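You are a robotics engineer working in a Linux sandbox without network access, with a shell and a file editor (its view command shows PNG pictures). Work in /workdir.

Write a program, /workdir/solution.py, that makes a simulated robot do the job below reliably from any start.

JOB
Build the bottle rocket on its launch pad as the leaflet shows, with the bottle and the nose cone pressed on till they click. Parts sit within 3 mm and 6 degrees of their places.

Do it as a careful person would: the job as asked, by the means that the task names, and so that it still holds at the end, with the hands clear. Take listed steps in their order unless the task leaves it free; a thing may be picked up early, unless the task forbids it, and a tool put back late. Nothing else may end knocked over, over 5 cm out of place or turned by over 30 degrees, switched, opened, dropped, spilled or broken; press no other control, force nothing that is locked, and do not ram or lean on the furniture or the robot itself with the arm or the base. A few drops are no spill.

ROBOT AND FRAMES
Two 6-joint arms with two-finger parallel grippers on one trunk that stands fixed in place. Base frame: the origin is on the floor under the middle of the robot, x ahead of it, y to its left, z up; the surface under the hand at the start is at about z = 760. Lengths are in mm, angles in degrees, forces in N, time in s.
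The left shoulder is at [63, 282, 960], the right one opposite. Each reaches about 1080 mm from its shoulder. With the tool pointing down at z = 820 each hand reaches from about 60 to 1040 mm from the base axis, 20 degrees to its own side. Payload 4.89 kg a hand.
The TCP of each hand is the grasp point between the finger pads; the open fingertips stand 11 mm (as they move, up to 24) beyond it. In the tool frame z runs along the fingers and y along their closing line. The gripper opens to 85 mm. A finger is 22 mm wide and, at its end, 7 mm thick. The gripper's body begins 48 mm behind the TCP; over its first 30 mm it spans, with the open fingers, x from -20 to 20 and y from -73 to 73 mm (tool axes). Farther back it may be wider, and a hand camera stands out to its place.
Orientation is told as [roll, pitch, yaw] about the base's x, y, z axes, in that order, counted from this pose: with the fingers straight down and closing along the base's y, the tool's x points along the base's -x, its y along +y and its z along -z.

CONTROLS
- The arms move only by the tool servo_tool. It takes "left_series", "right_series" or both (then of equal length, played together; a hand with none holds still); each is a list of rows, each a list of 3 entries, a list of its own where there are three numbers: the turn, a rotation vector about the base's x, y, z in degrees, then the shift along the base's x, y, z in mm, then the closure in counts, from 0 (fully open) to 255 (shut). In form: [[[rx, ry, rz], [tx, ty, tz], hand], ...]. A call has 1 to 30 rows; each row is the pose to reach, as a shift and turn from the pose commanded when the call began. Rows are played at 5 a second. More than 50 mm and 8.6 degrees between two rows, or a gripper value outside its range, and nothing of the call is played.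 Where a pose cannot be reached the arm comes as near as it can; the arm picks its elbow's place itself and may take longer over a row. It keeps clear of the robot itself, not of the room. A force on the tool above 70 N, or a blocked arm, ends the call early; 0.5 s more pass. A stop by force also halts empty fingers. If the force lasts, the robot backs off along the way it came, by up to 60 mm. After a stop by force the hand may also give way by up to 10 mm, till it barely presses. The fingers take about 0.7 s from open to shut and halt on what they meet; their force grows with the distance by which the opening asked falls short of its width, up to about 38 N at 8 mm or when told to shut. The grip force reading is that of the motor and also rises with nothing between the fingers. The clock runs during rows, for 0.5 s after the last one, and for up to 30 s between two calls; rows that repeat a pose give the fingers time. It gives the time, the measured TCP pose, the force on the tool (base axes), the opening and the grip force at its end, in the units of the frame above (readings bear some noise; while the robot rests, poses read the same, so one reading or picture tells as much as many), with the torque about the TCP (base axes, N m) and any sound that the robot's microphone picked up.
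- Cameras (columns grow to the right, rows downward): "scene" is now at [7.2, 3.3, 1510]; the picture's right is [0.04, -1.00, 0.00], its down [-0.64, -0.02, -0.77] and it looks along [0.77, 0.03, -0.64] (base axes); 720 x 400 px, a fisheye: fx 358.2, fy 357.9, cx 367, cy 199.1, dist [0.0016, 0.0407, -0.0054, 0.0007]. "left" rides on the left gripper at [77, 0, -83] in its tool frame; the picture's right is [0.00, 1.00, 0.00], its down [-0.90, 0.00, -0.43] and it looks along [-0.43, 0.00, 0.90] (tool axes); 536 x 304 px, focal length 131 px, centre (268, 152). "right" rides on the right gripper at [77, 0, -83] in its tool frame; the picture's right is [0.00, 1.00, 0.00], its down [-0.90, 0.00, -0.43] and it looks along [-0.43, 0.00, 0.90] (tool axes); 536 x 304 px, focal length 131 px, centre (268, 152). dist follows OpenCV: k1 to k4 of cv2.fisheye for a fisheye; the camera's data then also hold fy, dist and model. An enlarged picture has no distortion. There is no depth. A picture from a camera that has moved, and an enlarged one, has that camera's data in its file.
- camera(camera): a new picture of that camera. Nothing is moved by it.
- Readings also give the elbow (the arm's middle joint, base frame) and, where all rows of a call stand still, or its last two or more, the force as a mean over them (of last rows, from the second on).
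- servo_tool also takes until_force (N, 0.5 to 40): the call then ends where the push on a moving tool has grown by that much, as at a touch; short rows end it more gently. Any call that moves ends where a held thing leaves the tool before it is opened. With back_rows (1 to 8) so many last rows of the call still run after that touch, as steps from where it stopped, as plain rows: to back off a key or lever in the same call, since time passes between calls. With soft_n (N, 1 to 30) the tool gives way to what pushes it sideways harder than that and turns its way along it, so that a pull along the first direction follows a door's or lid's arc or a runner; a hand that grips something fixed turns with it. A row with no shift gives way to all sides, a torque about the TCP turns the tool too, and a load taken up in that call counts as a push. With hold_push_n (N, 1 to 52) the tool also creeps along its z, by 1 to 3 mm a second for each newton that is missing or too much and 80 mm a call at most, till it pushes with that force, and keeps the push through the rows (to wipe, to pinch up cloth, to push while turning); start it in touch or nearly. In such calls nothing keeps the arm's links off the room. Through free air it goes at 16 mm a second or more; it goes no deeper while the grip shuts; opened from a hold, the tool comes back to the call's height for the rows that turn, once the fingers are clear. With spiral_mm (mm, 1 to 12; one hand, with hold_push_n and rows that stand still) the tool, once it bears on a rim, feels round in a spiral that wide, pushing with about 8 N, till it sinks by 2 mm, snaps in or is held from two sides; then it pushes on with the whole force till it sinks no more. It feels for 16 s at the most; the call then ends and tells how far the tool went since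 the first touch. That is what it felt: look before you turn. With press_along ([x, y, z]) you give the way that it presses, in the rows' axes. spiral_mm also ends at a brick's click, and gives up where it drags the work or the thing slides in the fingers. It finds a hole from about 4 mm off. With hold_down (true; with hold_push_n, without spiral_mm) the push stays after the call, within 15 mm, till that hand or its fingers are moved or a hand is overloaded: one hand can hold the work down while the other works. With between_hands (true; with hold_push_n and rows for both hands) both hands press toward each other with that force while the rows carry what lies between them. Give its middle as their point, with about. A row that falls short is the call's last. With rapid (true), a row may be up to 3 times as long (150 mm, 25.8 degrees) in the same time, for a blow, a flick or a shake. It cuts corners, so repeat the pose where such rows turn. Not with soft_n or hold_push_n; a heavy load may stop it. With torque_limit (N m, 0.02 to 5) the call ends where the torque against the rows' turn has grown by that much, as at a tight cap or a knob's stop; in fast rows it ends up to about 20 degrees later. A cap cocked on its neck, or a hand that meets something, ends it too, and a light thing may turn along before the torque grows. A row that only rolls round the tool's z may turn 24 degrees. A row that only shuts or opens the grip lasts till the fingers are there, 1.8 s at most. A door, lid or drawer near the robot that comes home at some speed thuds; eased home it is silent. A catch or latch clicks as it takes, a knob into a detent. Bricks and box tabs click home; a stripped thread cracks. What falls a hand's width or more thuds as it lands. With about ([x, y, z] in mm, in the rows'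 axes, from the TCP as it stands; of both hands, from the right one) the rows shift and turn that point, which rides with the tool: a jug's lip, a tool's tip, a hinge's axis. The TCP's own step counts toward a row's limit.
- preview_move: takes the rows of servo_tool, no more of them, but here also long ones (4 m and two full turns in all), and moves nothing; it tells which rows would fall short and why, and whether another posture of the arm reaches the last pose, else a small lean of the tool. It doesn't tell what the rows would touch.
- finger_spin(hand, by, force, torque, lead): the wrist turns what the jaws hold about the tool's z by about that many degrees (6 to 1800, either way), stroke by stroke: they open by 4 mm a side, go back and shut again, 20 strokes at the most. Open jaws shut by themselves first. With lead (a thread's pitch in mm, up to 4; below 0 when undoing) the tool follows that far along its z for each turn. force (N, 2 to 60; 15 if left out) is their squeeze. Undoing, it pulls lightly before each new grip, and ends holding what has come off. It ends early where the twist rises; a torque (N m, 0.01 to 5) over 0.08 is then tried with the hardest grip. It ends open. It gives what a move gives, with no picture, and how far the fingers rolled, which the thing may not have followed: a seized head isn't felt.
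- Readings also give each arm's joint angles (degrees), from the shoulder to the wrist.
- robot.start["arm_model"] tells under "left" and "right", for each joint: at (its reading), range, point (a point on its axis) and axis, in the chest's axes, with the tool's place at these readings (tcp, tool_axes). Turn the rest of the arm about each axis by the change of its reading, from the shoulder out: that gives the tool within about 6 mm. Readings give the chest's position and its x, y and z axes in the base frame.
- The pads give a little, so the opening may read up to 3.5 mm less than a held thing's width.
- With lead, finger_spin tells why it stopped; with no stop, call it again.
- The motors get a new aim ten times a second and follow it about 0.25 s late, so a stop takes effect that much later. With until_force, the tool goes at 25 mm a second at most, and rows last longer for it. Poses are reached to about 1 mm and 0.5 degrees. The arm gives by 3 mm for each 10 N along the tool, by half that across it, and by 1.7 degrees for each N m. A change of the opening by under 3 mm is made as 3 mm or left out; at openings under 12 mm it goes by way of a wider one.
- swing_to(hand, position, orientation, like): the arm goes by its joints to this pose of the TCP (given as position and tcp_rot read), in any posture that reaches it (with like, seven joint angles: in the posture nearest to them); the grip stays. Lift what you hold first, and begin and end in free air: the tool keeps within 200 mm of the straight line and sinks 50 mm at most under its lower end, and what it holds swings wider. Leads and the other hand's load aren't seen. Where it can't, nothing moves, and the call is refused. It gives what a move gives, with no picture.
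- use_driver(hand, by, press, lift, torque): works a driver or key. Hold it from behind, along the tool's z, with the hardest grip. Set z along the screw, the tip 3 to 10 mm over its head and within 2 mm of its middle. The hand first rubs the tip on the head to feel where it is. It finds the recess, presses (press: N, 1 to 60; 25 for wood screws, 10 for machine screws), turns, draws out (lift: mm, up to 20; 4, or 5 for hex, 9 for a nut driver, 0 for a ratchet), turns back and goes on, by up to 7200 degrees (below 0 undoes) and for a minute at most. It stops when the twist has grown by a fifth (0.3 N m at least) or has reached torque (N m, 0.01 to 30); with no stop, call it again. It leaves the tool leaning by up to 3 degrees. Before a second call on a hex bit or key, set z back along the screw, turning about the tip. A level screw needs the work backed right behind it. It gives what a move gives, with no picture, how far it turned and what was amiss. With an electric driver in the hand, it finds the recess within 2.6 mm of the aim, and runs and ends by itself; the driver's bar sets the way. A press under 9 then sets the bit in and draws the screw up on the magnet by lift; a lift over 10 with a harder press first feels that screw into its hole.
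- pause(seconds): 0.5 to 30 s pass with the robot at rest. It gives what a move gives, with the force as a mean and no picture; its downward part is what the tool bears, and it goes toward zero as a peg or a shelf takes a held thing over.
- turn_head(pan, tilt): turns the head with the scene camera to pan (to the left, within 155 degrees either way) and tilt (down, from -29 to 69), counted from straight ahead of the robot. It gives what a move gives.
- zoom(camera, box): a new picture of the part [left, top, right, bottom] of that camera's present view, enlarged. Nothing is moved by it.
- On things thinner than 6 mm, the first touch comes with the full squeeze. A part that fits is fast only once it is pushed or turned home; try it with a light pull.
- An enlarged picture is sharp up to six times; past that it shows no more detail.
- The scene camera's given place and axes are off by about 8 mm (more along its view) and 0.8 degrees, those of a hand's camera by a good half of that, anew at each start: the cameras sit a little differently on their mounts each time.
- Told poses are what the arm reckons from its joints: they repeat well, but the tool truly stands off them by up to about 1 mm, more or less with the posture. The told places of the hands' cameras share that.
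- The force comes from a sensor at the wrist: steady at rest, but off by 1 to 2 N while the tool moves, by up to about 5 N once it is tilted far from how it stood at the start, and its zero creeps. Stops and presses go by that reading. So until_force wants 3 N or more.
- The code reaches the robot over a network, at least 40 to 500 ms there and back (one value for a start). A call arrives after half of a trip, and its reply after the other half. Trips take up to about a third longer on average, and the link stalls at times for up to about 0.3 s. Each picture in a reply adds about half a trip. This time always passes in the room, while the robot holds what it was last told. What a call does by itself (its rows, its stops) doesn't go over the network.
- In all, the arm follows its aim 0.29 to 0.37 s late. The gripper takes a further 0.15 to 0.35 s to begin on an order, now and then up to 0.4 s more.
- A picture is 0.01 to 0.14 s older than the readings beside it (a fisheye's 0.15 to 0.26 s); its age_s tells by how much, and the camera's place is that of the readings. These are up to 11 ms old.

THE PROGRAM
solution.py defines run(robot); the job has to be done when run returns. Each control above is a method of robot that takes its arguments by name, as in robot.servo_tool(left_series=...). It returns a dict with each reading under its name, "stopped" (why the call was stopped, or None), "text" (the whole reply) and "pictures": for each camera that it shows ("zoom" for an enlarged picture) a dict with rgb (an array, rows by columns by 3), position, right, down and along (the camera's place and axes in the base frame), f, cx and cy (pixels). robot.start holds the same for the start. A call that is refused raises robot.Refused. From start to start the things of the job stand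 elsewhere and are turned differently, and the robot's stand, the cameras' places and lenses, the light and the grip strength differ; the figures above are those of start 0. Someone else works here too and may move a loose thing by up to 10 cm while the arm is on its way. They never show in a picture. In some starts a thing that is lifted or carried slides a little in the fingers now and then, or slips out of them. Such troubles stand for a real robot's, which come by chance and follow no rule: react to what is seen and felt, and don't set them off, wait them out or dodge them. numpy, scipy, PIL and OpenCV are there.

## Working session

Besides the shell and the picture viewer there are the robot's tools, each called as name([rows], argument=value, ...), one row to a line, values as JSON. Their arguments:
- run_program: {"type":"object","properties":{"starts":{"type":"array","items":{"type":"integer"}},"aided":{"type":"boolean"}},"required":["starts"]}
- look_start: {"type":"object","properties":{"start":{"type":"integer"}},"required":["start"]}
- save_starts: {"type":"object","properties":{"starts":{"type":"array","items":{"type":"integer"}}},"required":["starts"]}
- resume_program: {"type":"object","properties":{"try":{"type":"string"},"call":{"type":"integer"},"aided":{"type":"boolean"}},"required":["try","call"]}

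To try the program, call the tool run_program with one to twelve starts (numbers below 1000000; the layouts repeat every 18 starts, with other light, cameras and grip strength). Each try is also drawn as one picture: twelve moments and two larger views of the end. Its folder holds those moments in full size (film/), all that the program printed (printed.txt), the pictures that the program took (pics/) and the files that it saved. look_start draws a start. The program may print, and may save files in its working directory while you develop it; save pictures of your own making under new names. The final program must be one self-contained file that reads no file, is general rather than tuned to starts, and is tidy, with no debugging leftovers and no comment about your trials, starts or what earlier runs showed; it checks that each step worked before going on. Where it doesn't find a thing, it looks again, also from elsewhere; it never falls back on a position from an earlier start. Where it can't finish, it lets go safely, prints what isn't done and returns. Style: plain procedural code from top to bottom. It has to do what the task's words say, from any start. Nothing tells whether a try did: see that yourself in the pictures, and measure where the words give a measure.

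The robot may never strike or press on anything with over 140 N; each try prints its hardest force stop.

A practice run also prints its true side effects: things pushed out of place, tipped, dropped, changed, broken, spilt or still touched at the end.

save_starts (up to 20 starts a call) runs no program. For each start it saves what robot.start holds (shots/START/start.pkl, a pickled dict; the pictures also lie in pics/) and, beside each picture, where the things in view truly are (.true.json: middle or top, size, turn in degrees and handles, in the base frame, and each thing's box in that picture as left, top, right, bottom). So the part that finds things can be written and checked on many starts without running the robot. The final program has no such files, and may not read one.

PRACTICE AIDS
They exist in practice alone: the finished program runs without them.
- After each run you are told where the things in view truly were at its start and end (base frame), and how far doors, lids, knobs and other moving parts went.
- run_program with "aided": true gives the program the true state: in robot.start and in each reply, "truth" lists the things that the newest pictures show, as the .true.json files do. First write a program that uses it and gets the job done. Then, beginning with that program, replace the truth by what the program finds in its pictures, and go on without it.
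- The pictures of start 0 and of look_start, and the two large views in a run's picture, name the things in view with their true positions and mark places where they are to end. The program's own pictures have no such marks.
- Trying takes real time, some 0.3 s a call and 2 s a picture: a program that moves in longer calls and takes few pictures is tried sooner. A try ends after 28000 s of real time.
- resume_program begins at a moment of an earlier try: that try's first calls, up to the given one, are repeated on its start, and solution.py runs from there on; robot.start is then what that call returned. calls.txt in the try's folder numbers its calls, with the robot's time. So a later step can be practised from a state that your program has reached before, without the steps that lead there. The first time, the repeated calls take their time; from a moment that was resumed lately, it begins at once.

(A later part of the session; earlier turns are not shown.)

```bash
cd /workdir && ls && wc -l src/* && cat mk.sh && cat src/a_head* src/b_models*
```

```text
__pycache__
ba.py
body.py
dev.py
ed.py
joint.pkl
lg.py
lib0.py
meas.py
mk.sh
mont.py
o.png
o1.png
p.sh
pics
runs
shots
show_truth.py
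solution.py
src
src_v1
start0
t1.py
t10.py
t2.py
t3.py
t4.py
t5.py
t6.py
t7.py
t8.py
t9.py
tail.py
v.py
x.sh
x1.py
xb.pkl
   62 src/a_head.py
   83 src/b_models.py
  159 src/c_vision.py
  304 src/d_find.py
  176 src/e_arms.py
  159 src/f_look.py
  146 src/g_plan.py
  122 src/h_handle.py
  160 src/i_build.py
 1371 total
#!/bin/bash
cd /workdir
cat src/*.py > solution.py
if [ "$1" = final ]; then sed -i '/# DEV$/d' solution.py; fi
if [ "$1" != final ]; then echo "_TRACE=['take','set_in','search','get_bearings','calibrate','line_up','slide_on','sits_right','put_down','find_pad','press_down']" >> solution.py; cat tail.py >> solution.py; fi
python -m py_compile solution.py && wc -l solution.py
"""Build the bottle rocket: collar, two red fins, two yellow fins, bottle, nose cone.

Lengths are in mm, angles in degrees. A pose is a 4 x 4 matrix. Parts are found by
fitting the outlines of their models to the pictures of the hand cameras.
"""
import itertools

import cv2
import numpy as np
from scipy.spatial.distance import cdist
from scipy.spatial.transform import Rotation

X, Y, Z = np.eye(3)


# ---------------------------------------------------------------- poses

def shift(x, y=0.0, z=0.0):
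    pose = np.eye(4)
    pose[:3, 3] = x if np.ndim(x) else (x, y, z)
    return pose


def turn(axis, angle=1.0):
    pose = np.eye(4)
    pose[:3, :3] = Rotation.from_rotvec(np.asarray(axis, float) * angle, degrees=True).as_matrix()
    return pose


def inv(pose):
    return np.linalg.inv(pose)


def apply(pose, points):
    return np.asarray(points, float) @ pose[:3, :3].T + pose[:3, 3]


def rotvec(pose):
    return Rotation.from_matrix(pose[:3, :3]).as_rotvec(degrees=True)


def norm(v):
    return np.linalg.norm(v, axis=-1)


def heading(v):
    return np.degrees(np.arctan2(v[1], v[0]))


def wrap(angle, period=360.0):
    return (angle + period / 2) % period - period / 2


def angle_between(a, b):
    return np.degrees(np.arctan2(norm(np.cross(a, b)), np.dot(a, b)))


def pointing(yaw=0.0, lean=0.0):
    """Tool turned by yaw, its fingers leaning from straight down toward that heading."""
    return turn(Z, yaw) @ turn(Y, 180.0 - lean)


# ---------------------------------------------------------------- the parts and the gripper

def box(xs, ys, zs):
    return np.array(list(itertools.product(xs, ys, zs)), float)


def lathe(*profile):
    """A round convex body from pairs of radius and height."""
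    a = np.linspace(0, 2 * np.pi, 48, endpoint=False)
    return np.vstack([np.c_[r * np.cos(a), r * np.sin(a), np.full(len(a), z)] for r, z in profile])


def four_times(pieces):
    return [apply(turn(Z, a), piece) for a in (0, 90, 180, 270) for piece in pieces]


def fingertip(opening):
    """How far the finger pads reach beyond the TCP."""
    return 24.6 - 13.5 * (opening / 85.0) ** 2.5


def finger_pieces(opening):
    half, tip, pieces = opening / 2 + 0.1, fingertip(opening), []
    corner = [(6.2 + 4.75 * np.cos(a), 4.75 - 4.75 * np.sin(a)) for a in np.linspace(0, np.pi / 2, 5)]
    back = ((3, 6.4), (12, 6.4), (13.55, 11.7), (13.55, 36), (3, 36))
    for side in (1, -1):
        pieces.append(np.array([(e * x, side * (half + y), tip - z) for x, z in corner + [(10.95, 36)]
                                for y in (0, 6.6) for e in (1, -1)]))
        pieces.append(np.array([(x, side * (half + y), tip - z) for y, z in back for x in (6.9, -6.9)]))
    return pieces


TABLE, BOARD = 760.0, 769.0
MOUNT = shift(77, 0, -83) @ turn(Y, -25.5) @ turn(Z, 90)

# Each part's frame has its origin at the foot of the part as it stands in the rocket, z up.
DECK = 28.9
PAD = [lathe((62, 0), (62, DECK - 2.7), (59.3, DECK)), lathe((10, DECK), (10, 83), (8, 85))]
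PEG_TOP = [lathe((8.1, 85))]
SLOT = [box((19, 29.33), (s * 5.43, s * 7.88), (43.45,)) for s in (1, -1)] \
    + [box((26.95, 29.33), (s * 3.06, s * 7.88), (43.45,)) for s in (1, -1)] \
    + [box((19, 21), (-7.88, 7.88), (43.45,))]
COLLAR_TOP = [lathe((20.6, 45))] + four_times(SLOT)
BORE = [lathe((13.9, 42.6))]
COLLAR = [lathe((20.6, 0), (20.6, 45))] + four_times([box((19, 29.33), (-7.88, 7.88), (0, 43.45))])
# A fin's origin is under the middle of its spine; x points to its tip.
FIN = [box((-2.4, 2.4), (-4.8, 4.8), (0, 40.4)),
       np.array([(x, y, z) for x, z in ((1.4, 3), (1.9, 40.4), (16, 62), (49.9, 20.1), (49.9, 0))
                 for y in (-2.4, 2.4)])]
CONE = [lathe((28.55, 0), (28.55, 20), (28.1, 30), (26.3, 40), (23.3, 50), (19.5, 58), (15.3, 64),
              (11.1, 68), (7.3, 70.5), (0, 72))]
LABEL_RADIUS, LABEL_ENDS = 26.4, (60.0, 125.0)
LABEL = [lathe(*[(LABEL_RADIUS, z) for z in LABEL_ENDS])]
BOTTLE = [lathe((14, 0), (14, 25)), lathe((14, 25), (LABEL_RADIUS, 52), (LABEL_RADIUS, 147))]
SHAPES = {"pad": PAD, "collar": COLLAR, "fin": FIN, "bottle": BOTTLE, "cone": CONE}

# For keeping clear, everything is a set of balls: rows of x, y, z and radius.
BALLS = {
    "pad": np.array([(0, 0, z, 11) for z in (45, 60, 75)] + [(0, 0, 0, 40)]
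                    + [(*p, 17) for p in lathe((47, 14))[::3]]),
    "collar": np.array([(0, 0, 22, 27)] + [(*p, 10) for p in lathe((21, 9), (21, 22), (21, 36))[::12]]),
    "fin": np.array([(x, 0, z, 6) for x, z in ((1, 5), (1, 20), (1, 36), (9, 46), (16, 56), (26, 43),
                                               (36, 30), (45, 18), (45, 5), (23, 5), (18, 28))]),
    "bottle": np.array([(0, 0, 10, 14), (0, 0, 25, 16), (0, 0, 42, 21)]
                       + [(0, 0, z, 27) for z in (62, 77, 92, 107, 122)] + [(*p, 10) for p in lathe((16, 138))[::6]]),
    "cone": np.array([(0, 0, 10, 30), (0, 0, 26, 29), (0, 0, 40, 26), (0, 0, 54, 18)]),
}


def gripper_balls(opening):
    half, tip = opening / 2, fingertip(opening)
    side = [(x, half + 3, tip - z, 5) for x in (-6.5, 6.5) for z in (5, 14, 24, 34)]
    side += [(0, half + 8, tip - z, 7.5) for z in (13, 23, 33)]
    side += [(0, half + 13, tip - 44, 13), (0, half + 17, tip - 58, 16), (0, half / 2 + 33, -70, 20),
             (0, 20, -70, 21)]
    body = [(0, 0, -105, 42), (0, 0, -150, 45), (0, 0, -195, 48), (79, 0, -92, 27), (55, 0, -115, 18)]
    return np.array(side + [(x, -y, z, r) for x, y, z, r in side] + body)


def balls_at(pose, balls):
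    return np.c_[apply(pose, balls[:, :3]), balls[:, 3]]
```

```bash
cd /workdir && cat src/c_vision* src/d_find*
```

```text
# ---------------------------------------------------------------- pictures

def project(view, points):
    q = apply(inv(view["camera"]), points)
    return q[..., :2] / np.maximum(q[..., 2:], 1.0) * view["f"] + view["centre"]


def on_level(view, pixels, height):
    """Where the rays through these pixels reach that height."""
    q = (np.asarray(pixels, float) - view["centre"]) / view["f"]
    rays = np.concatenate([q, np.ones_like(q[..., :1])], -1) @ view["camera"][:3, :3].T
    eye = view["camera"][:3, 3]
    return eye + rays * (height - eye[2]) / np.minimum(rays[..., 2:], -0.05)


def sample(image, pixels):
    pixels = pixels.astype(np.float32)
    return cv2.remap(image, pixels[..., 0], pixels[..., 1], cv2.INTER_LINEAR,
                     borderMode=cv2.BORDER_REPLICATE)


def tone(view, name):
    """A picture that is high where the named colour is, scaled to the exposure."""
    if name.startswith("not "):
        return -tone(view, name[4:])
    if name not in view:
        r, g, b = cv2.split(cv2.GaussianBlur(view["rgb"].astype(np.float32), (0, 0), 0.7))
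        high, low = np.maximum(np.maximum(r, g), b), np.minimum(np.minimum(r, g), b)
        level = float(np.percentile(low, 99.5) if name == "white" else np.percentile(high, 90))
        view[name] = {
            "red": r - g - 1.5 * np.maximum(b - g, 0),
            "yellow": np.minimum(r, 1.6 * g) - b,
            "blue": 2 * (b - np.maximum(r, g)),
            "pink": np.minimum(r, b) - g,
            "grey": low - high,
            "white": low,
            "bright": high,
        }[name] / max(level, 1.0)
    return view[name]


def hue(view, name):
    """Like tone, but the same in light and shade."""
    return tone(view, name) / (tone(view, "bright") + 0.09)


def hidden_by_fingers(view, points):
    """Which points lie behind the fingers of the camera's own hand."""
    to_tool = inv(view["tool"])
    eye = apply(to_tool, view["camera"][:3, 3])
    rays = apply(to_tool, points) - eye + 1e-9
    hidden = np.zeros(len(rays), bool)
    half, tip = view["opening"] / 2, fingertip(view["opening"])
    for low, high in (((-12, half + 0.5, -90), (12, half + 7, tip + 1)),
                      ((-12, half + 5, -90), (12, half + 14, tip - 7)),
                      ((-20, half + 1, -90), (20, half + 32, tip - 35)),
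                      ((-21, 0, -150), (21, 75, -50))):
        for side in (1, -1):
            a, b = ((np.multiply(c, (1, side, 1)) - eye) / rays for c in (low, high))
            enter, leave = np.minimum(a, b).max(1), np.maximum(a, b).min(1)
            hidden |= (enter < leave) & (enter < 1) & (leave > 0)
    return hidden


def silhouette(view, pieces, pose):
    mask = np.zeros(view["rgb"].shape[:2], np.uint8)
    for piece in pieces:
        hull = cv2.convexHull((project(view, apply(pose, piece)) * 16).astype(np.int32))
        cv2.fillConvexPoly(mask, hull, 1, shift=4)
    return mask


def area_of(view, pieces, pose, margin):
    """The silhouette, grown by that many mm."""
    depth = max(apply(inv(view["camera"]) @ pose, np.vstack(pieces).mean(0))[2], 60)
    size = 2 * int(np.ceil(margin * view["f"] / depth)) + 1
    return cv2.dilate(silhouette(view, pieces, pose), np.ones((size, size)))


def outline(view, pieces, pose):
    """Points of the model on its outline in this view, with the outward normals in the picture."""
    points, normals = [], []
    for piece in pieces:
        pixels = project(view, apply(pose, piece))
        a = cv2.convexHull(pixels.astype(np.float32), returnPoints=False).ravel()
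        b = np.roll(a, -1)
        sides = pixels[b] - pixels[a]
        lengths = norm(sides) + 1e-9
        ends = np.cumsum(lengths)
        marks = np.arange(1.0, ends[-1], max(3.0, ends[-1] / 500))
        k = np.searchsorted(ends, marks)
        part = (1 - (ends[k] - marks) / lengths[k])[:, None]
        points.append(piece[a[k]] * (1 - part) + piece[b[k]] * part)
        normals.append(sides[k, ::-1] * (1, -1) / lengths[k, None])
    points, normals = np.vstack(points), np.vstack(normals)
    pixels = project(view, apply(pose, points))
    size = np.array(view["rgb"].shape[1::-1])
    keep = ((pixels > 3) & (pixels < size - 4)).all(1)
    if keep.any():
        keep &= sample(silhouette(view, pieces, pose), (pixels + 2.5 * normals)[None])[0] == 0
    return points[keep], normals[keep]


def find_edges(image, pixels, normals, reach):
    """For each pixel: how far along its normal the picture falls most steeply, and by how much."""
    steps = np.arange(-reach - 3, reach + 3.01, 0.5)
    profile = sample(image, pixels[:, None] + normals[:, None] * steps[:, None])
    fall = profile[:, :-4] - profile[:, 4:]
    steps = steps[2:-2]
    k = (fall * np.exp(-0.5 * (steps / (reach + 1)) ** 2))[:, 4:-4].argmax(1) + 4
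    rows, near = np.arange(len(k))[:, None], k[:, None] + np.arange(-4, 5)
    peak = np.maximum(fall[rows, near] - 0.5 * fall[rows, k[:, None]], 0) + 1e-9
    drop = profile[rows, k[:, None] - 3] - profile[rows, k[:, None] + 7]
    return (peak * steps[near]).sum(1) / peak.sum(1), drop[:, 0]


def fit(layers, pose, spread, reach=4.0, above=-np.inf, fingers_hide=True):
    """Move a model till its outlines lie on the edges in the views.

    Each layer is a view, convex pieces and their colour. spread tells how far the pose may be
    off along and about its own axes; reach is how far edges are sought at first; only the
    outlines above that height count. Returns the pose and the share of them that found an edge.
    """
    start, spread = pose, np.asarray(spread, float)
    for reach in np.maximum(reach * np.array([1, 1, 0.6, 0.35, 0.2, 0.1, 0.1]), 0.5):
        rows, gaps, scales, strong = [], [], [], []
        for view, pieces, colour in layers:
            points, normals = outline(view, pieces, pose)
            seen = apply(pose, points)[:, 2] > above
            if fingers_hide:
                seen &= ~hidden_by_fingers(view, apply(pose, points))
            if "covered" in view and len(points):
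                seen &= sample(view["covered"], project(view, apply(pose, points))[None])[0] == 0
            points, normals = points[seen], normals[seen]
            if len(points) < 5:
                continue
            pixels = project(view, apply(pose, points))
            per_mm = view["f"] / max(np.median(apply(inv(view["camera"]) @ pose, points)[:, 2]), 30)
            width = max(2.0, np.round(reach * per_mm))
            gap, drop = find_edges(tone(view, colour), pixels, normals, width)
            nudges = [shift(a * 0.01) for a in (X, Y, Z)] + [turn(a, 0.01) for a in (X, Y, Z)]
            rows.append(np.stack([((project(view, apply(pose @ n, points)) - pixels) * normals).sum(1)
                                  for n in nudges], 1) / 0.01)
            gaps.append(gap)
            scales.append(np.full(len(gap), max(0.7, width / 3)))
            strong.append(drop > 0.07)
        if not rows:
            return start, 0.0
        rows, gaps, scales, strong = map(np.concatenate, (rows, gaps, scales, strong))
        moved = inv(start) @ pose
        moved, step = np.r_[moved[:3, 3], rotvec(moved)], np.zeros(6)
        for _ in range(6):
            weight = strong / (1 + ((gaps - rows @ step) / scales) ** 2) / (2 * scales) ** 2 * min(1, 60 / len(gaps))
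            step = np.linalg.solve((rows.T * weight) @ rows + np.diag(spread ** -2),
                                   (rows.T * weight) @ gaps - moved / spread ** 2)
        pose = pose @ shift(step[:3]) @ turn(step[3:])
    return pose, float(np.mean(strong & (abs(gaps - rows @ step) < 1.5)))


# ---------------------------------------------------------------- finding things in a picture

SCENE = {}      # "mat": front x, right y, left y; "leaflet": foot x, right y, left y
LOOSE = {}      # name: poses of the parts that are still to be taken
BUILT = {}      # step: pose of the pad and of each part on it
STANDING = (5, 5, 0.3, 0.05, 0.05, 8)


def kind_of(name):
    return "fin" if "fin" in name else name


def colour_of(name):
    return {"cone": "red", "bottle": "blue", "collar": "white", "pad": "grey"}.get(name, name.split()[0])


def middle_of(name, pose):
    return apply(pose, {"pad": (0, 0, 35), "collar": (0, 0, 28), "fin": (18, 0, 28), "bottle": (0, 0, 92),
                        "cone": (0, 0, 34)}[kind_of(name)])


def is_upright(pose):
    return angle_between(pose[:3, 2], Z) < 6


def known_parts():
    return [(name, pose) for name in LOOSE for pose in LOOSE[name]] + list(BUILT.items())


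def layers_of(name, view, pose):
    kind = kind_of(name)
    if kind == "bottle":
        height = apply(inv(pose), view["camera"][:3, 3])[2]
        rims = [z for z, way in zip(LABEL_ENDS, (-1, 1)) if (height - z) * way > 8]
        return [(LABEL, "blue")] + [([lathe((LABEL_RADIUS, z))], "not blue") for z in rims]
    if kind == "pad":
        return [(PAD, "grey"), (PEG_TOP, "white")]
    if kind == "collar":
        return [(COLLAR_TOP, "white"), (COLLAR, "white"), (BORE, "not white")]
    return [(SHAPES[kind], colour_of(name))]


def measure(views, name, pose, spread, reach=4.0, about=np.eye(4), above=-np.inf, narrowed=1.0):
    """Fit the part from a pose near the true one. Returns its pose and the share of its edges seen.

    The spread counts in the part's frame moved by about; along that frame's y it may be narrowed.
    """
    layers = [(view, [apply(inv(about), piece) * (1, narrowed, 1) for piece in pieces], colour)
              for view in views for pieces, colour in layers_of(name, view, pose)]
    fitted, share = fit(layers, pose @ about, spread, reach, above)
    fitted = fitted @ inv(about)
    if name in ("pad", "bottle", "cone"):
        fitted = fitted @ turn(Z, -heading((inv(pose) @ fitted)[:3, 0]))
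    return fitted, share


def measure_resting(view, name, pose, reach=4.0):
    """Fit a part that stands or lies loose. A holder may hide a fin's foot."""
    if is_upright(pose):
        return measure([view], name, pose, STANDING, reach, above=pose[2, 3] + 13 if "fin" in name else -np.inf)
    spread = (4, 4, 4, 6, 6, 6) if name == "bottle" else (4, 4, 0.7, 1, 1, 6)
    return measure([view], name, pose, spread, reach, inv(pose) @ shift(middle_of(name, pose)))


def behind_leaflet(points):
    """How far the points lie behind the plane of the leaflet, which leans back by 30 degrees."""
    return (np.asarray(points) - (SCENE["leaflet"][0], 0, TABLE)) @ (0.866, 0, -0.5)


def in_work_area(view, points):
    """Whether a part seen at these points could be a real one and not a drawing on the leaflet."""
    x, y = points[..., 0], points[..., 1]
    front, right, left = SCENE["mat"]
    eye, depth = view["camera"][:3, 3], behind_leaflet(points)
    crossing = y + (eye[1] - y) * depth / np.maximum(depth - behind_leaflet(eye), 1)
    drawn = (depth > 0) & (crossing > SCENE["leaflet"][1] - 10) & (crossing < SCENE["leaflet"][2] + 10)
    return (x > front - 300) & (x < front + 330) & (y > right - 60) & (y < left + 20) & ~drawn


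def plan_view(view, height):
    """A 1 mm grid over the work area at that height, its pixels, and where the view covers it."""
    front, right, left = SCENE["mat"]
    xs, ys = np.arange(front - 300, front + 400), np.arange(right - 150, left + 150)
    grid = np.stack(np.broadcast_arrays(xs[:, None], ys, height), -1)
    pixels = project(view, grid)
    return grid, pixels, ((pixels > 0) & (pixels < np.array(view["rgb"].shape[1::-1]) - 1)).all(-1)


def ring_mean(image, inner, outer):
    r = np.hypot(*np.mgrid[-outer:outer + 1, -outer:outer + 1])
    kernel = ((r >= inner) & (r <= outer)).astype(np.float32)
    return cv2.filter2D(image, -1, kernel / kernel.sum())


def peaks(score, grid, least, count=3):
    score, found = score.copy(), []
    while len(found) < count and score.max() > least:
        i, j = np.unravel_index(score.argmax(), score.shape)
        found.append((float(score[i, j]), grid[i, j]))
        score[max(i - 40, 0):i + 40, max(j - 40, 0):j + 40] = 0
    return found


def find_mat(views):
    points = []
    for view in views:
        pink = cv2.erode((hue(view, "pink") > 0.15).astype(np.uint8), np.ones((3, 3)))
        points.append(on_level(view, np.argwhere(pink)[:, ::-1], TABLE))
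    points = np.vstack(points)
    points = points[norm(points[:, :2]) < 1400]
    if len(points) < 300:
        return None
    front = np.percentile(points[:, 0], 1)
    return (front, *np.percentile(points[points[:, 0] < front + 200, 1], (0.5, 99.5)))


def find_leaflet(views):
    """The foot of the leaflet: the longest straight edge of paper on the mat."""
    paper = mat = False
    front, right, left = SCENE["mat"]
    for view in views:
        grid, pixels, covered = plan_view(view, TABLE)
        covered &= (grid[..., 0] > front + 100) & (grid[..., 1] > right) & (grid[..., 1] < left)
        paper |= covered & (sample(hue(view, "grey"), pixels) > -0.26) & (sample(tone(view, "white"), pixels) > 0.45)
        mat |= covered & (sample(hue(view, "pink"), pixels) > 0.15)
    edge = paper[6:] & ~paper[:-6]
    length = np.convolve(edge.sum(1), np.ones(5) / 5, "same")
    if length.max() < 120:
        return None
    row = length.argmax() + 3
    ys, middle = grid[0, mat[row + 8], 1], np.median(grid[0, edge[row - 3], 1])
    return grid[row, 0, 0], max(ys[ys < middle], default=right), min(ys[ys > middle], default=left)


def spot_pad(view):
    grid, pixels, covered = plan_view(view, TABLE + DECK - 2)
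    white = sample(tone(view, "white"), pixels)
    grey = ((sample(hue(view, "grey"), pixels) > -0.22) & (white > 0.25) & (white < 0.82) & covered).astype(np.float32)
    score = (ring_mean(grey, 0, 58) - ring_mean(grey, 66, 78)) * in_work_area(view, grid)
    return [(s, shift(p[0], p[1], TABLE)) for s, p in peaks(score, grid, 0.35)]


def spot_collar(view):
    found = []
    for level in (BOARD, TABLE):
        grid, pixels, covered = plan_view(view, level + 45)
        white = sample(tone(view, "white"), pixels) * covered
        around = np.maximum(ring_mean(white, 0, 11), ring_mean(white, 23, 34))
        score = (ring_mean(white, 16, 19) - around) * in_work_area(view, grid)
        score *= ring_mean(covered.astype(np.float32), 0, 30) > 0.98
        for s, p in peaks(score, grid, 0.12):
            poses = [shift(p[0], p[1], level) @ turn(Z, a) for a in range(-45, 45, 5)]
            lit = [tone(view, "white")[silhouette(view, COLLAR_TOP, q) > 0].mean() for q in poses]
            found.append((s, poses[np.argmax(lit)]))
    return found


def resting_poses(kind):
    """How a part may stand or lie, with its middle over the origin."""
    if kind == "cone":
        return [shift(0, 0, BOARD), shift(0, 0, TABLE)]
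    if kind == "fin":
        return [turn(Z, a) @ shift(-20, 0, BOARD) for a in range(0, 360, 10)]
    lying = shift(0, 0, BOARD + 24) @ turn(Y, 92) @ shift(0, 0, -np.mean(LABEL_ENDS))
    return [shift(0, 0, BOARD)] + [turn(Z, a) @ lying for a in range(0, 180, 10)]


def coloured_area(view, name, pose):
    """The pixels that show the part's colour if it is at that pose."""
    masks = [silhouette(view, pieces, pose) for pieces, _ in layers_of(name, view, pose)]
    return masks[0] & (sum(masks[1:]) == 0)


def colour_mask(view, name):
    colour = colour_of(name)
    if colour == "white":
        mask = (hue(view, "grey") > -0.2) & (tone(view, "white") > 0.4)
    else:
        mask = hue(view, colour) > {"red": 0.42, "yellow": 0.55, "blue": 0.4}[colour]
    return (mask & (hue(view, "red") < 0.42) if colour == "yellow" else mask).astype(np.uint8)


def patches_in(view, name, mask):
    """The outlines of those patches of the mask whose size suits the part."""
    least, most = {"collar": (1200, 7000), "fin": (120, 6000), "cone": (1500, 15000), "bottle": (500, 15000)}[kind_of(name)]
    found = []
    for contour in cv2.findContours(mask, cv2.RETR_EXTERNAL, cv2.CHAIN_APPROX_NONE)[0]:
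        area = cv2.contourArea(contour)
        depth = apply(inv(view["camera"]), on_level(view, contour[:, 0].mean(0), TABLE + 30))[2]
        if area > 15 and least < area * (depth / view["f"]) ** 2 < most:
            found.append(contour[:, 0])
    return found


def centroid(mask):
    moments = cv2.moments(mask, True)
    return np.array([moments["m10"], moments["m01"]]) / max(moments["m00"], 1)


def spot_coloured(view, name):
    """Match each patch of the part's colour with the part's silhouettes."""
    kind, mask, found = kind_of(name), colour_mask(view, name), []
    for contour in patches_in(view, name, mask):
        patch = cv2.drawContours(np.zeros_like(mask), [contour], 0, 1, -1)
        middle = centroid(patch)
        matches = []
        for rest in resting_poses(kind):
            centre = middle_of(name, rest)
            seen_at = on_level(view, middle, centre[2])
            if in_work_area(view, seen_at):
                pose = shift(seen_at - centre) @ rest
                pose = shift(seen_at - on_level(view, centroid(coloured_area(view, name, pose)), centre[2])) @ pose
                model = coloured_area(view, name, pose)
                matches.append((np.count_nonzero(model & patch) / np.count_nonzero(model | patch), pose))
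        found += [m for m in sorted(matches, key=lambda m: -m[0])[:3] if m[0] > 0.45]
    return found


def spot(view, name):
    """Rough poses at which the part may be, the likeliest first."""
    found = spot_pad(view) if name == "pad" else spot_collar(view) if name == "collar" else spot_coloured(view, name)
    return [pose for _, pose in sorted(found, key=lambda f: -f[0])]


def stars_point_up(view, pose):
    """From -1 to 1: whether the stars on the label point along z, as they do toward the bottle's base."""
    eye = apply(inv(pose), view["camera"][:3, 3])
    arcs, zs = np.meshgrid(np.arange(-30, 30, 0.4), np.arange(LABEL_ENDS[0] + 1, LABEL_ENDS[1] - 1, 0.4))
    a = np.arctan2(eye[1], eye[0]) + arcs / LABEL_RADIUS
    skin = np.stack([LABEL_RADIUS * np.cos(a), LABEL_RADIUS * np.sin(a), zs], -1)
    blue = sample(hue(view, "blue"), project(view, apply(pose, skin)))
    count, labels, stats, _ = cv2.connectedComponentsWithStats((blue < 0.5 * np.median(blue)).astype(np.uint8))
    rim = set(np.r_[labels[0], labels[-1], labels[:, 0], labels[:, -1]])
    votes = []
    for k in set(range(1, count)) - rim:
        if 150 < stats[k, cv2.CC_STAT_AREA] < 900:
            star = (zs + 1j * arcs)[labels == k]
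            star -= star.mean()
            votes.append((star ** 5).sum().real / (abs(star) ** 5).sum())
    return float(np.mean(votes)) if len(votes) >= 2 else 0.0


def recognise(view, name):
    """Exact poses of the parts of that name in a close view, the best fitting first."""
    found = []
    for pose in spot(view, name)[:9]:
        pose, share = measure_resting(view, name, pose, 6)
        pose, share = measure_resting(view, name, pose, 2)
        if name == "bottle" and not is_upright(pose):
            up = stars_point_up(view, pose)
            pose = pose if up > 0 else pose @ shift(0, 0, sum(LABEL_ENDS)) @ turn(X, 180)
            share *= abs(up) > 0.15
        found.append((share, pose))
    best = []
    for share, pose in sorted(found, key=lambda f: -f[0]):
        if share > 0.5 and all(norm(middle_of(name, pose) - middle_of(name, q)) > 25 for q in best):
            best.append(pose)
    return best


def stray_patches(view, name):
    """Patches of the part's colour that neither a known part nor the leaflet accounts for."""
    mask = colour_mask(view, name)
    for other, pose in known_parts():
        if colour_of(other) == colour_of(name) or (other, name) == ("pad", "collar"):
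            mask &= 1 - area_of(view, SHAPES[kind_of(other)], pose, 2.5)
    return [patch for patch in patches_in(view, name, mask)
            if in_work_area(view, on_level(view, patch.mean(0), TABLE + 10))]


def match_hulls(views, patches, name):
    """Rough poses, turned any way, at which the part's hull is most like its patch in each view."""
    sights = [(view["camera"][:3, 3], on_level(view, patch.mean(0), TABLE)) for view, patch in zip(views, patches)]
    across = [np.eye(3) - np.outer(b - a, b - a) / norm(b - a) ** 2 for a, b in sights]
    centre = np.linalg.solve(sum(across), sum(m @ a for m, (a, _) in zip(across, sights)))
    middle = middle_of(name, np.eye(4))
    corners = np.vstack(SHAPES[kind_of(name)])[::5 if name == "cone" else 1] - middle
    turns = Rotation.random(5000, 0).as_matrix()
    points = centre + corners @ turns.transpose(0, 2, 1)
    ways = lathe((1, 0))[::2, :2]
    gaps = np.hstack([(patch @ ways.T).max(0) - (project(view, points) @ ways.T).max(1)
                      for view, patch in zip(views, patches)])
    rows = np.vstack([ways @ (project(view, centre + np.eye(3)) - project(view, centre)).T for view in views])
    offsets = gaps @ np.linalg.pinv(rows).T
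    poses = []
    for k in np.argsort(abs(gaps - offsets @ rows.T).mean(1))[:24]:
        poses.append(shift(centre + offsets[k] - turns[k] @ middle))
        poses[-1][:3, :3] = turns[k]
    return poses


def recognise_fallen(views, patches, name):
    """The exact pose of a part that may lie any way, from two close views; or None."""
    best, best_share, about = None, 0.6, shift(middle_of(name, np.eye(4)))
    for pose in match_hulls(views, patches, name):
        for reach in (6, 2):
            pose, share = measure(views, name, pose, (5, 5, 5, 15, 15, 15), reach, about)
        if share > best_share and apply(pose, np.vstack(SHAPES[kind_of(name)]))[:, 2].min() > TABLE - 5:
            best, best_share = pose, share
    if best is not None and is_upright(best):
        best = shift(middle_of(name, best)) @ turn(Z, heading(best[:3, 0])) @ inv(about)
    return best
```

```bash
cd /workdir && cat src/e_arms* src/f_look*
```

```text
# ---------------------------------------------------------------- moving the arms

SIDE = {"left": 1, "right": -1}
OTHER = {"left": "right", "right": "left"}
READINGS = {}
CLOSURE = {"left": 0, "right": 0}
HELD = {}       # hand: name of the part and its pose in the tool frame
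AIM = {}        # hand: the commanded pose while the tool is kept from it
SOUNDS = []


def call(robot, control, **arguments):
    reply = getattr(robot, control)(**arguments)
    READINGS.update(reply)
    SOUNDS.extend(reply["heard"].split(", ") if reply.get("heard") else [])
    return reply


def tool_pose(hand):
    pose = shift(READINGS[hand + "_position"])
    pose[:3, :3] = Rotation.from_euler("xyz", READINGS[hand + "_tcp_rot"], degrees=True).as_matrix()
    return pose @ pointing()


def opening_of(hand):
    return READINGS[hand + "_grip_width"]


def raised(pose, height):
    return shift(0, 0, height) @ pose


def arm_at(hand, pose):
    """For a tool pose: the reach that is left over, the last joint's angle, and balls round the wrist."""
    side, axis = SIDE[hand], pose[:3, 2]
    base = np.array([60, 420 * side, 960.0])
    wrist = pose[:3, 3] - 242 * axis - base
    swing = np.arctan2(wrist[1], wrist[0]) + side * np.arcsin(134 / max(norm(wrist[:2]), 134))
    across = np.array([-np.sin(swing), np.cos(swing), 0])
    link = np.cross(axis, across)
    knuckle = wrist - 100 * link / max(norm(link), 0.01)
    forearm = knuckle - across * (knuckle @ across)
    roll = -side * np.degrees(np.arctan2(link @ pose[:3, 1], -link @ pose[:3, 0]))
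    spare = min(817.2 - norm(forearm), norm(forearm) - 280, 5 * (175 - abs(roll)), 200 * (norm(link) - 0.4))
    return spare, roll, np.c_[base + [wrist, knuckle, forearm], (60, 65, 65)]


def obstacles(hand, without=None):
    """Balls over the other hand and over all parts but the one at that pose."""
    other = OTHER[hand]
    arm = np.vstack([balls_at(tool_pose(other), hand_balls(other)), arm_at(other, tool_pose(other))[2]])
    return np.vstack([arm + (0, 0, 0, 15)] + [balls_at(pose, BALLS[kind_of(name)])
                                              for name, pose in known_parts() if pose is not without])


def hand_balls(hand):
    """Balls over the gripper and its load, with room for that to slide down."""
    balls = [gripper_balls(opening_of(hand))]
    if hand in HELD:
        name, held = HELD[hand]
        balls += [balls_at(held @ shift(0, 0, -slid), BALLS[kind_of(name)]) for slid in (0, 15, 30)]
    return np.vstack(balls)


def distance_to(*outside):
    """The distance from a block, given how far points lie outside each of its faces."""
    outside = np.stack(outside, -1)
    return norm(np.maximum(outside, 0)) + np.minimum(outside.max(-1), 0)


def room(hand, pose, balls, others):
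    """The reach that is left over at a tool pose, and the least gap between the arm and the room.

    The table beside the mat is taken up by other things, some of them clear, and is kept off.
    """
    spare, _, wrist = arm_at(hand, pose)
    balls = np.vstack([balls_at(pose, balls), wrist])
    x, y, z, radii = balls.T
    gaps = [z - np.where(radii > 15, BOARD, TABLE), (cdist(balls[:, :3], others[:, :3]) - others[:, 3]).min(1)]
    if SCENE.get("mat"):
        front, right, left = SCENE["mat"]
        gaps.append(distance_to(front - 15 - x, np.minimum(y - right, left - y) + 22, z - TABLE - 110))
    if SCENE.get("leaflet"):
        _, right, left = SCENE["leaflet"]
        gaps.append(distance_to(-behind_leaflet(balls[:, :3]), right - y, y - left, z - TABLE - 270))
    return spare, (np.min(gaps, 0) - radii).min()


def between(hand, a, b, step=30.0):
    """Poses along the straight way from a to b, turning so that the last joint stays in its range."""
    axis = np.cross(a[:3, 2], b[:3, 2])
    swing = axis / max(norm(axis), 1e-9) * angle_between(a[:3, 2], b[:3, 2])
    shortest = heading((inv(turn(swing) @ a) @ b)[:3, 0])
    for twist in (shortest, shortest - np.copysign(360, shortest)):
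        count = int(np.ceil(max(norm(b[:3, 3] - a[:3, 3]) / step, np.hypot(norm(swing), twist) / 7, 1)))
        poses = []
        for part in np.arange(1, count + 1) / count:
            poses.append(turn(swing, part) @ a @ turn(Z, twist * part))
            poses[-1][:3, 3] = a[:3, 3] + (b[:3, 3] - a[:3, 3]) * part
        if abs(np.diff([arm_at(hand, pose)[1] for pose in [a] + poses])).max() < 180:
            break
    return poses


def play(robot, hand, poses, **options):
    """Take the tool through the poses and let it settle. Returns why it stopped early, or None."""
    poses, stopped = list(poses) + poses[-1:], None
    while poses and not stopped:
        here = AIM.pop(hand, tool_pose(hand))
        count = next((k for k, pose in enumerate(poses[:30]) if k and norm(rotvec(pose @ inv(here))) > 165), 30)
        rows = [[rotvec(pose @ inv(here)).tolist(), (pose[:3, 3] - here[:3, 3]).tolist(), CLOSURE[hand]]
                for pose in poses[:count]]
        stopped = call(robot, "servo_tool", **{hand + "_series": rows}, **options)["stopped"]
        if not stopped and "until_force" in options and norm((poses[:count][-1] - tool_pose(hand))[:3, 3]) > 2:
            AIM[hand] = poses[:count][-1]
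        poses = poses[count:]
    return stopped


def move(robot, hand, goal, step=30.0, **options):
    return play(robot, hand, between(hand, tool_pose(hand), goal, step), **options)


def set_opening(robot, hand, opening):
    closure = int(np.clip((85.3 - opening) / 0.3345, 0, 255))
    if closure != CLOSURE[hand]:
        CLOSURE[hand] = closure
        play(robot, hand, [tool_pose(hand)] * 4)


def within_reach(hand, pose):
    """The pose, drawn in toward the shoulder till the arm reaches it."""
    inward = np.array([60 - pose[0, 3], 420 * SIDE[hand] - pose[1, 3], 0])
    poses = [shift(inward / norm(inward) * distance) @ pose for distance in range(0, 200, 5)]
    return next((p for p in poses if arm_at(hand, p)[0] > 4), pose)


def travel(robot, hand, goal):
    """Go to the goal by the lowest way that keeps clear. Returns why it stopped early, or None."""
    start, balls, others = tool_pose(hand), hand_balls(hand), obstacles(hand)
    ends = [room(hand, pose, balls, others)[1] for pose in (start, goal)]
    routes = [[]]
    for height, back in itertools.product((0, 30, 70, 120, 180), (0, 70, 160)):
        top = max(start[2, 3], goal[2, 3]) + height
        over_start, first, last, over_goal = (
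            within_reach(hand, shift(-distance, 0, top - pose[2, 3]) @ pose)
            for pose, distance in ((start, 0), (start, back), (goal, back), (goal, 0)))
        routes += [[first], [last], [first, last]]
        if back:
            routes.append([over_start, first, last, over_goal])
    routes.sort(key=lambda route: norm(np.diff([p[:3, 3] for p in [start, *route, goal]], axis=0)).sum())
    best, best_slack = None, -np.inf
    for route in routes:
        legs = list(zip([start] + route, route + [goal]))
        slack = 0.0
        for pose in (pose for a, b in legs for pose in between(hand, a, b, 12)):
            spare, gap = room(hand, pose, balls, others)
            wanted = min(20, *(end - 2 + 0.2 * norm(pose[:3, 3] - p[:3, 3]) for end, p in zip(ends, (start, goal))))
            slack = min(slack, spare, gap - wanted)
            if slack <= best_slack:
                break
        if slack > best_slack:
            best, best_slack = legs, slack
        if slack == 0:
            break
    if best_slack < -18:
        return "no clear way"
    return play(robot, hand, [pose for a, b in best for pose in between(hand, a, b)])


def park(robot, hand):
    home = shift(520, 330 * SIDE[hand], 1000) @ pointing()
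    if norm(home[:3, 3] - tool_pose(hand)[:3, 3]) > 5:
        travel(robot, hand, home)


# ---------------------------------------------------------------- looking

MOUNTS = {"left": MOUNT, "right": MOUNT}


def view_of(hand, picture):
    tool = shift(READINGS[hand + "_position"])
    axes = np.c_[picture["right"], picture["down"], picture["along"]]
    tool[:3, :3] = Rotation.from_matrix(axes).as_matrix() @ MOUNT[:3, :3].T
    return {"rgb": picture["rgb"], "f": picture["f"], "centre": np.array([picture["cx"], picture["cy"]]) - 0.5,
            "tool": tool, "camera": tool @ MOUNTS[hand], "opening": opening_of(hand)}


def look(robot, hand, point, span):
    """An enlarged picture about the point, which shows that many mm of its surroundings."""
    whole = view_of(hand, robot.start["pictures"][hand])
    whole["camera"] = tool_pose(hand) @ MOUNTS[hand]
    size = np.array(whole["rgb"].shape[1::-1], float)
    depth = apply(inv(whole["camera"]), point)[2]
    half = size / 2 / np.clip(size[1] * depth / whole["f"] / span, 1, 6)
    middle = np.clip(project(whole, point), half, size - half)
    box = np.r_[np.maximum(middle - half, 0), np.minimum(middle + half, size)]
    return view_of(hand, call(robot, "zoom", camera=hand, box=box.tolist())["pictures"]["zoom"])


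def calibrate(robot, hand):
    """Find how the camera sits on its mount from a picture of the open fingers."""
    view = look(robot, hand, apply(tool_pose(hand), (5, 0, 0)), 77)
    fingers = [apply(inv(MOUNT), piece) for piece in finger_pieces(view["opening"])]
    fitted, share = fit([(view, fingers, "not bright")], view["camera"], (3, 3, 5, 0.35, 0.35, 0.35), 8,
                        fingers_hide=False)
    if share > 0.6:
        MOUNTS[hand] = MOUNT @ inv(fitted) @ view["camera"]
    return share > 0.6


def go_to_see(robot, hand, point, distance, yaw=0.0, tilt=20.0):
    """Bring the camera that far from the point, looking as nearly as it can along that yaw and tilt."""
    balls, others, options = hand_balls(hand), obstacles(hand), []
    for turned, tilted, off_axis, farther in itertools.product(
            (0, -25, 25, -50, 50), (0, -12, 12, 24, 36), (5, 15, 25), (0, 40, 90)):
        sight = pointing(yaw + turned, tilt + tilted)[:3, 2]
        pose = pointing(yaw + turned, tilt + tilted - off_axis)
        pose[:3, 3] = point - sight * (distance + farther) - apply(pose, MOUNT[:3, 3])
        options.append((abs(turned) / 2 + abs(tilted) + off_axis / 3 + farther / 4, pose))
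    for _, pose in sorted(options, key=lambda option: option[0]):
        spare, gap = room(hand, pose, balls, others)
        if spare > 15 and gap > 25 and not travel(robot, hand, pose):
            return True
    return False


def survey(robot, hand, across, yaw=0.0):
    """A wide view of the mat, at that share of its width from the right."""
    front, right, left = SCENE["mat"]
    point = np.array([front + 85, right + across * (left - right), BOARD])
    go_to_see(robot, hand, point, 350, yaw, 20)
    return look(robot, hand, point, 500)


def is_known(name, pose):
    return any(kind_of(name) == kind_of(other) and norm(middle_of(name, pose) - middle_of(name, place)) < 22
               for other, place in known_parts())


def missing(name):
    """How many parts of that name are not accounted for."""
    return (2 if "fin" in name else 1) - sum(other.startswith(name) for other, _ in known_parts())


def scan(robot, hand, wide, names):
    """Enlarge what looks like these parts in the wide view, and note where they are."""
    close_views = []
    for name in names:
        for rough in spot(wide, name):
            if not missing(name) or is_known(name, rough):
                continue
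            middle = middle_of(name, rough)
            view = next((v for point, v in close_views if norm(point - middle) < 45), None)
            if view is None:
                view = look(robot, hand, middle, 150 if "fin" in name else 170)
                close_views.append((middle, view))
            for pose in recognise(view, name):
                if missing(name) and not is_known(name, pose):
                    LOOSE.setdefault(name, []).append(pose)


def examine(robot, hand, name, point, yaw):
    """The pose of the part near that point, seen from two sides; or None."""
    views, patches = [], []
    for turned in (-45, 45):
        go_to_see(robot, hand, point, 210, yaw + turned, 22)
        view = look(robot, hand, point, 130)
        near = [patch for patch in stray_patches(view, name)
                if norm(on_level(view, patch.mean(0), point[2]) - point) < 45]
        if not near:
            return None
        views.append(view)
        patches.append(max(near, key=cv2.contourArea))
    if norm(views[0]["camera"][:3, 3] - views[1]["camera"][:3, 3]) < 40:
        return None
    return recognise_fallen(views, patches, name)


def search(robot, hand, name):
    """Look for the missing parts of that name, from one place after another."""
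    side = SIDE[hand]
    for seeker, across, yaw in ((hand, 0.18, 0), (OTHER[hand], -0.18, 0), (hand, 0.0, -30), (hand, 0.36, 30),
                                (OTHER[hand], 0.0, 30)):
        if not missing(name):
            break
        park(robot, OTHER[seeker])
        set_opening(robot, seeker, 85)
        wide = survey(robot, seeker, 0.5 + across * side, yaw * side)
        if name in ("collar", "bottle"):
            scan(robot, seeker, wide, [name])
        for patch in stray_patches(wide, name) if name != "bottle" else []:
            if missing(name):
                pose = examine(robot, seeker, name, on_level(wide, patch.mean(0), TABLE + 20), yaw * side / 2)
                if pose is not None and not is_known(name, pose):
                    LOOSE.setdefault(name, []).append(pose)


def find_pad(robot, hand):
    """Find the launch pad; what is built on it has gone with it."""
    for across, yaw in ((0.5, 0), (0.5, -30 * SIDE[hand]), (0.5 + 0.2 * SIDE[hand], 20 * SIDE[hand])):
        wide = survey(robot, hand, across, yaw)
        for rough in spot(wide, "pad"):
            for pose in recognise(look(robot, hand, middle_of("pad", rough), 170), "pad")[:1]:
                moved = shift(*(pose - BUILT.setdefault("pad", pose))[:2, 3])
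                BUILT.update({name: moved @ place for name, place in BUILT.items()})
                return True
    return False


def get_bearings(robot):
    """Calibrate the hand cameras, then find the mat, the leaflet and the parts."""
    views = []
    for hand in SIDE:
        park(robot, hand)
        set_opening(robot, hand, 85)
        if not (calibrate(robot, hand) or calibrate(robot, hand)):
            print(f"The {hand} camera could not be calibrated.")
        views.append(look(robot, hand, apply(tool_pose(hand), (0, 0, 100)), 1000))
    SCENE["mat"] = find_mat(views)
    if SCENE["mat"] is None:
        return False
    views = {hand: survey(robot, hand, 0.5 + 0.24 * SIDE[hand]) for hand in ("right", "left")}
    SCENE["leaflet"] = find_leaflet(views.values())
    if SCENE["leaflet"] is None:
        return False
    scan(robot, "left", views["left"], ["pad", "collar", "red fin", "yellow fin"])
    scan(robot, "right", views["right"], ["bottle", "cone"])
    park(robot, "right")
    if "pad" in LOOSE:
        BUILT["pad"] = LOOSE.pop("pad")[0]
    return "pad" in BUILT or find_pad(robot, "left")
```

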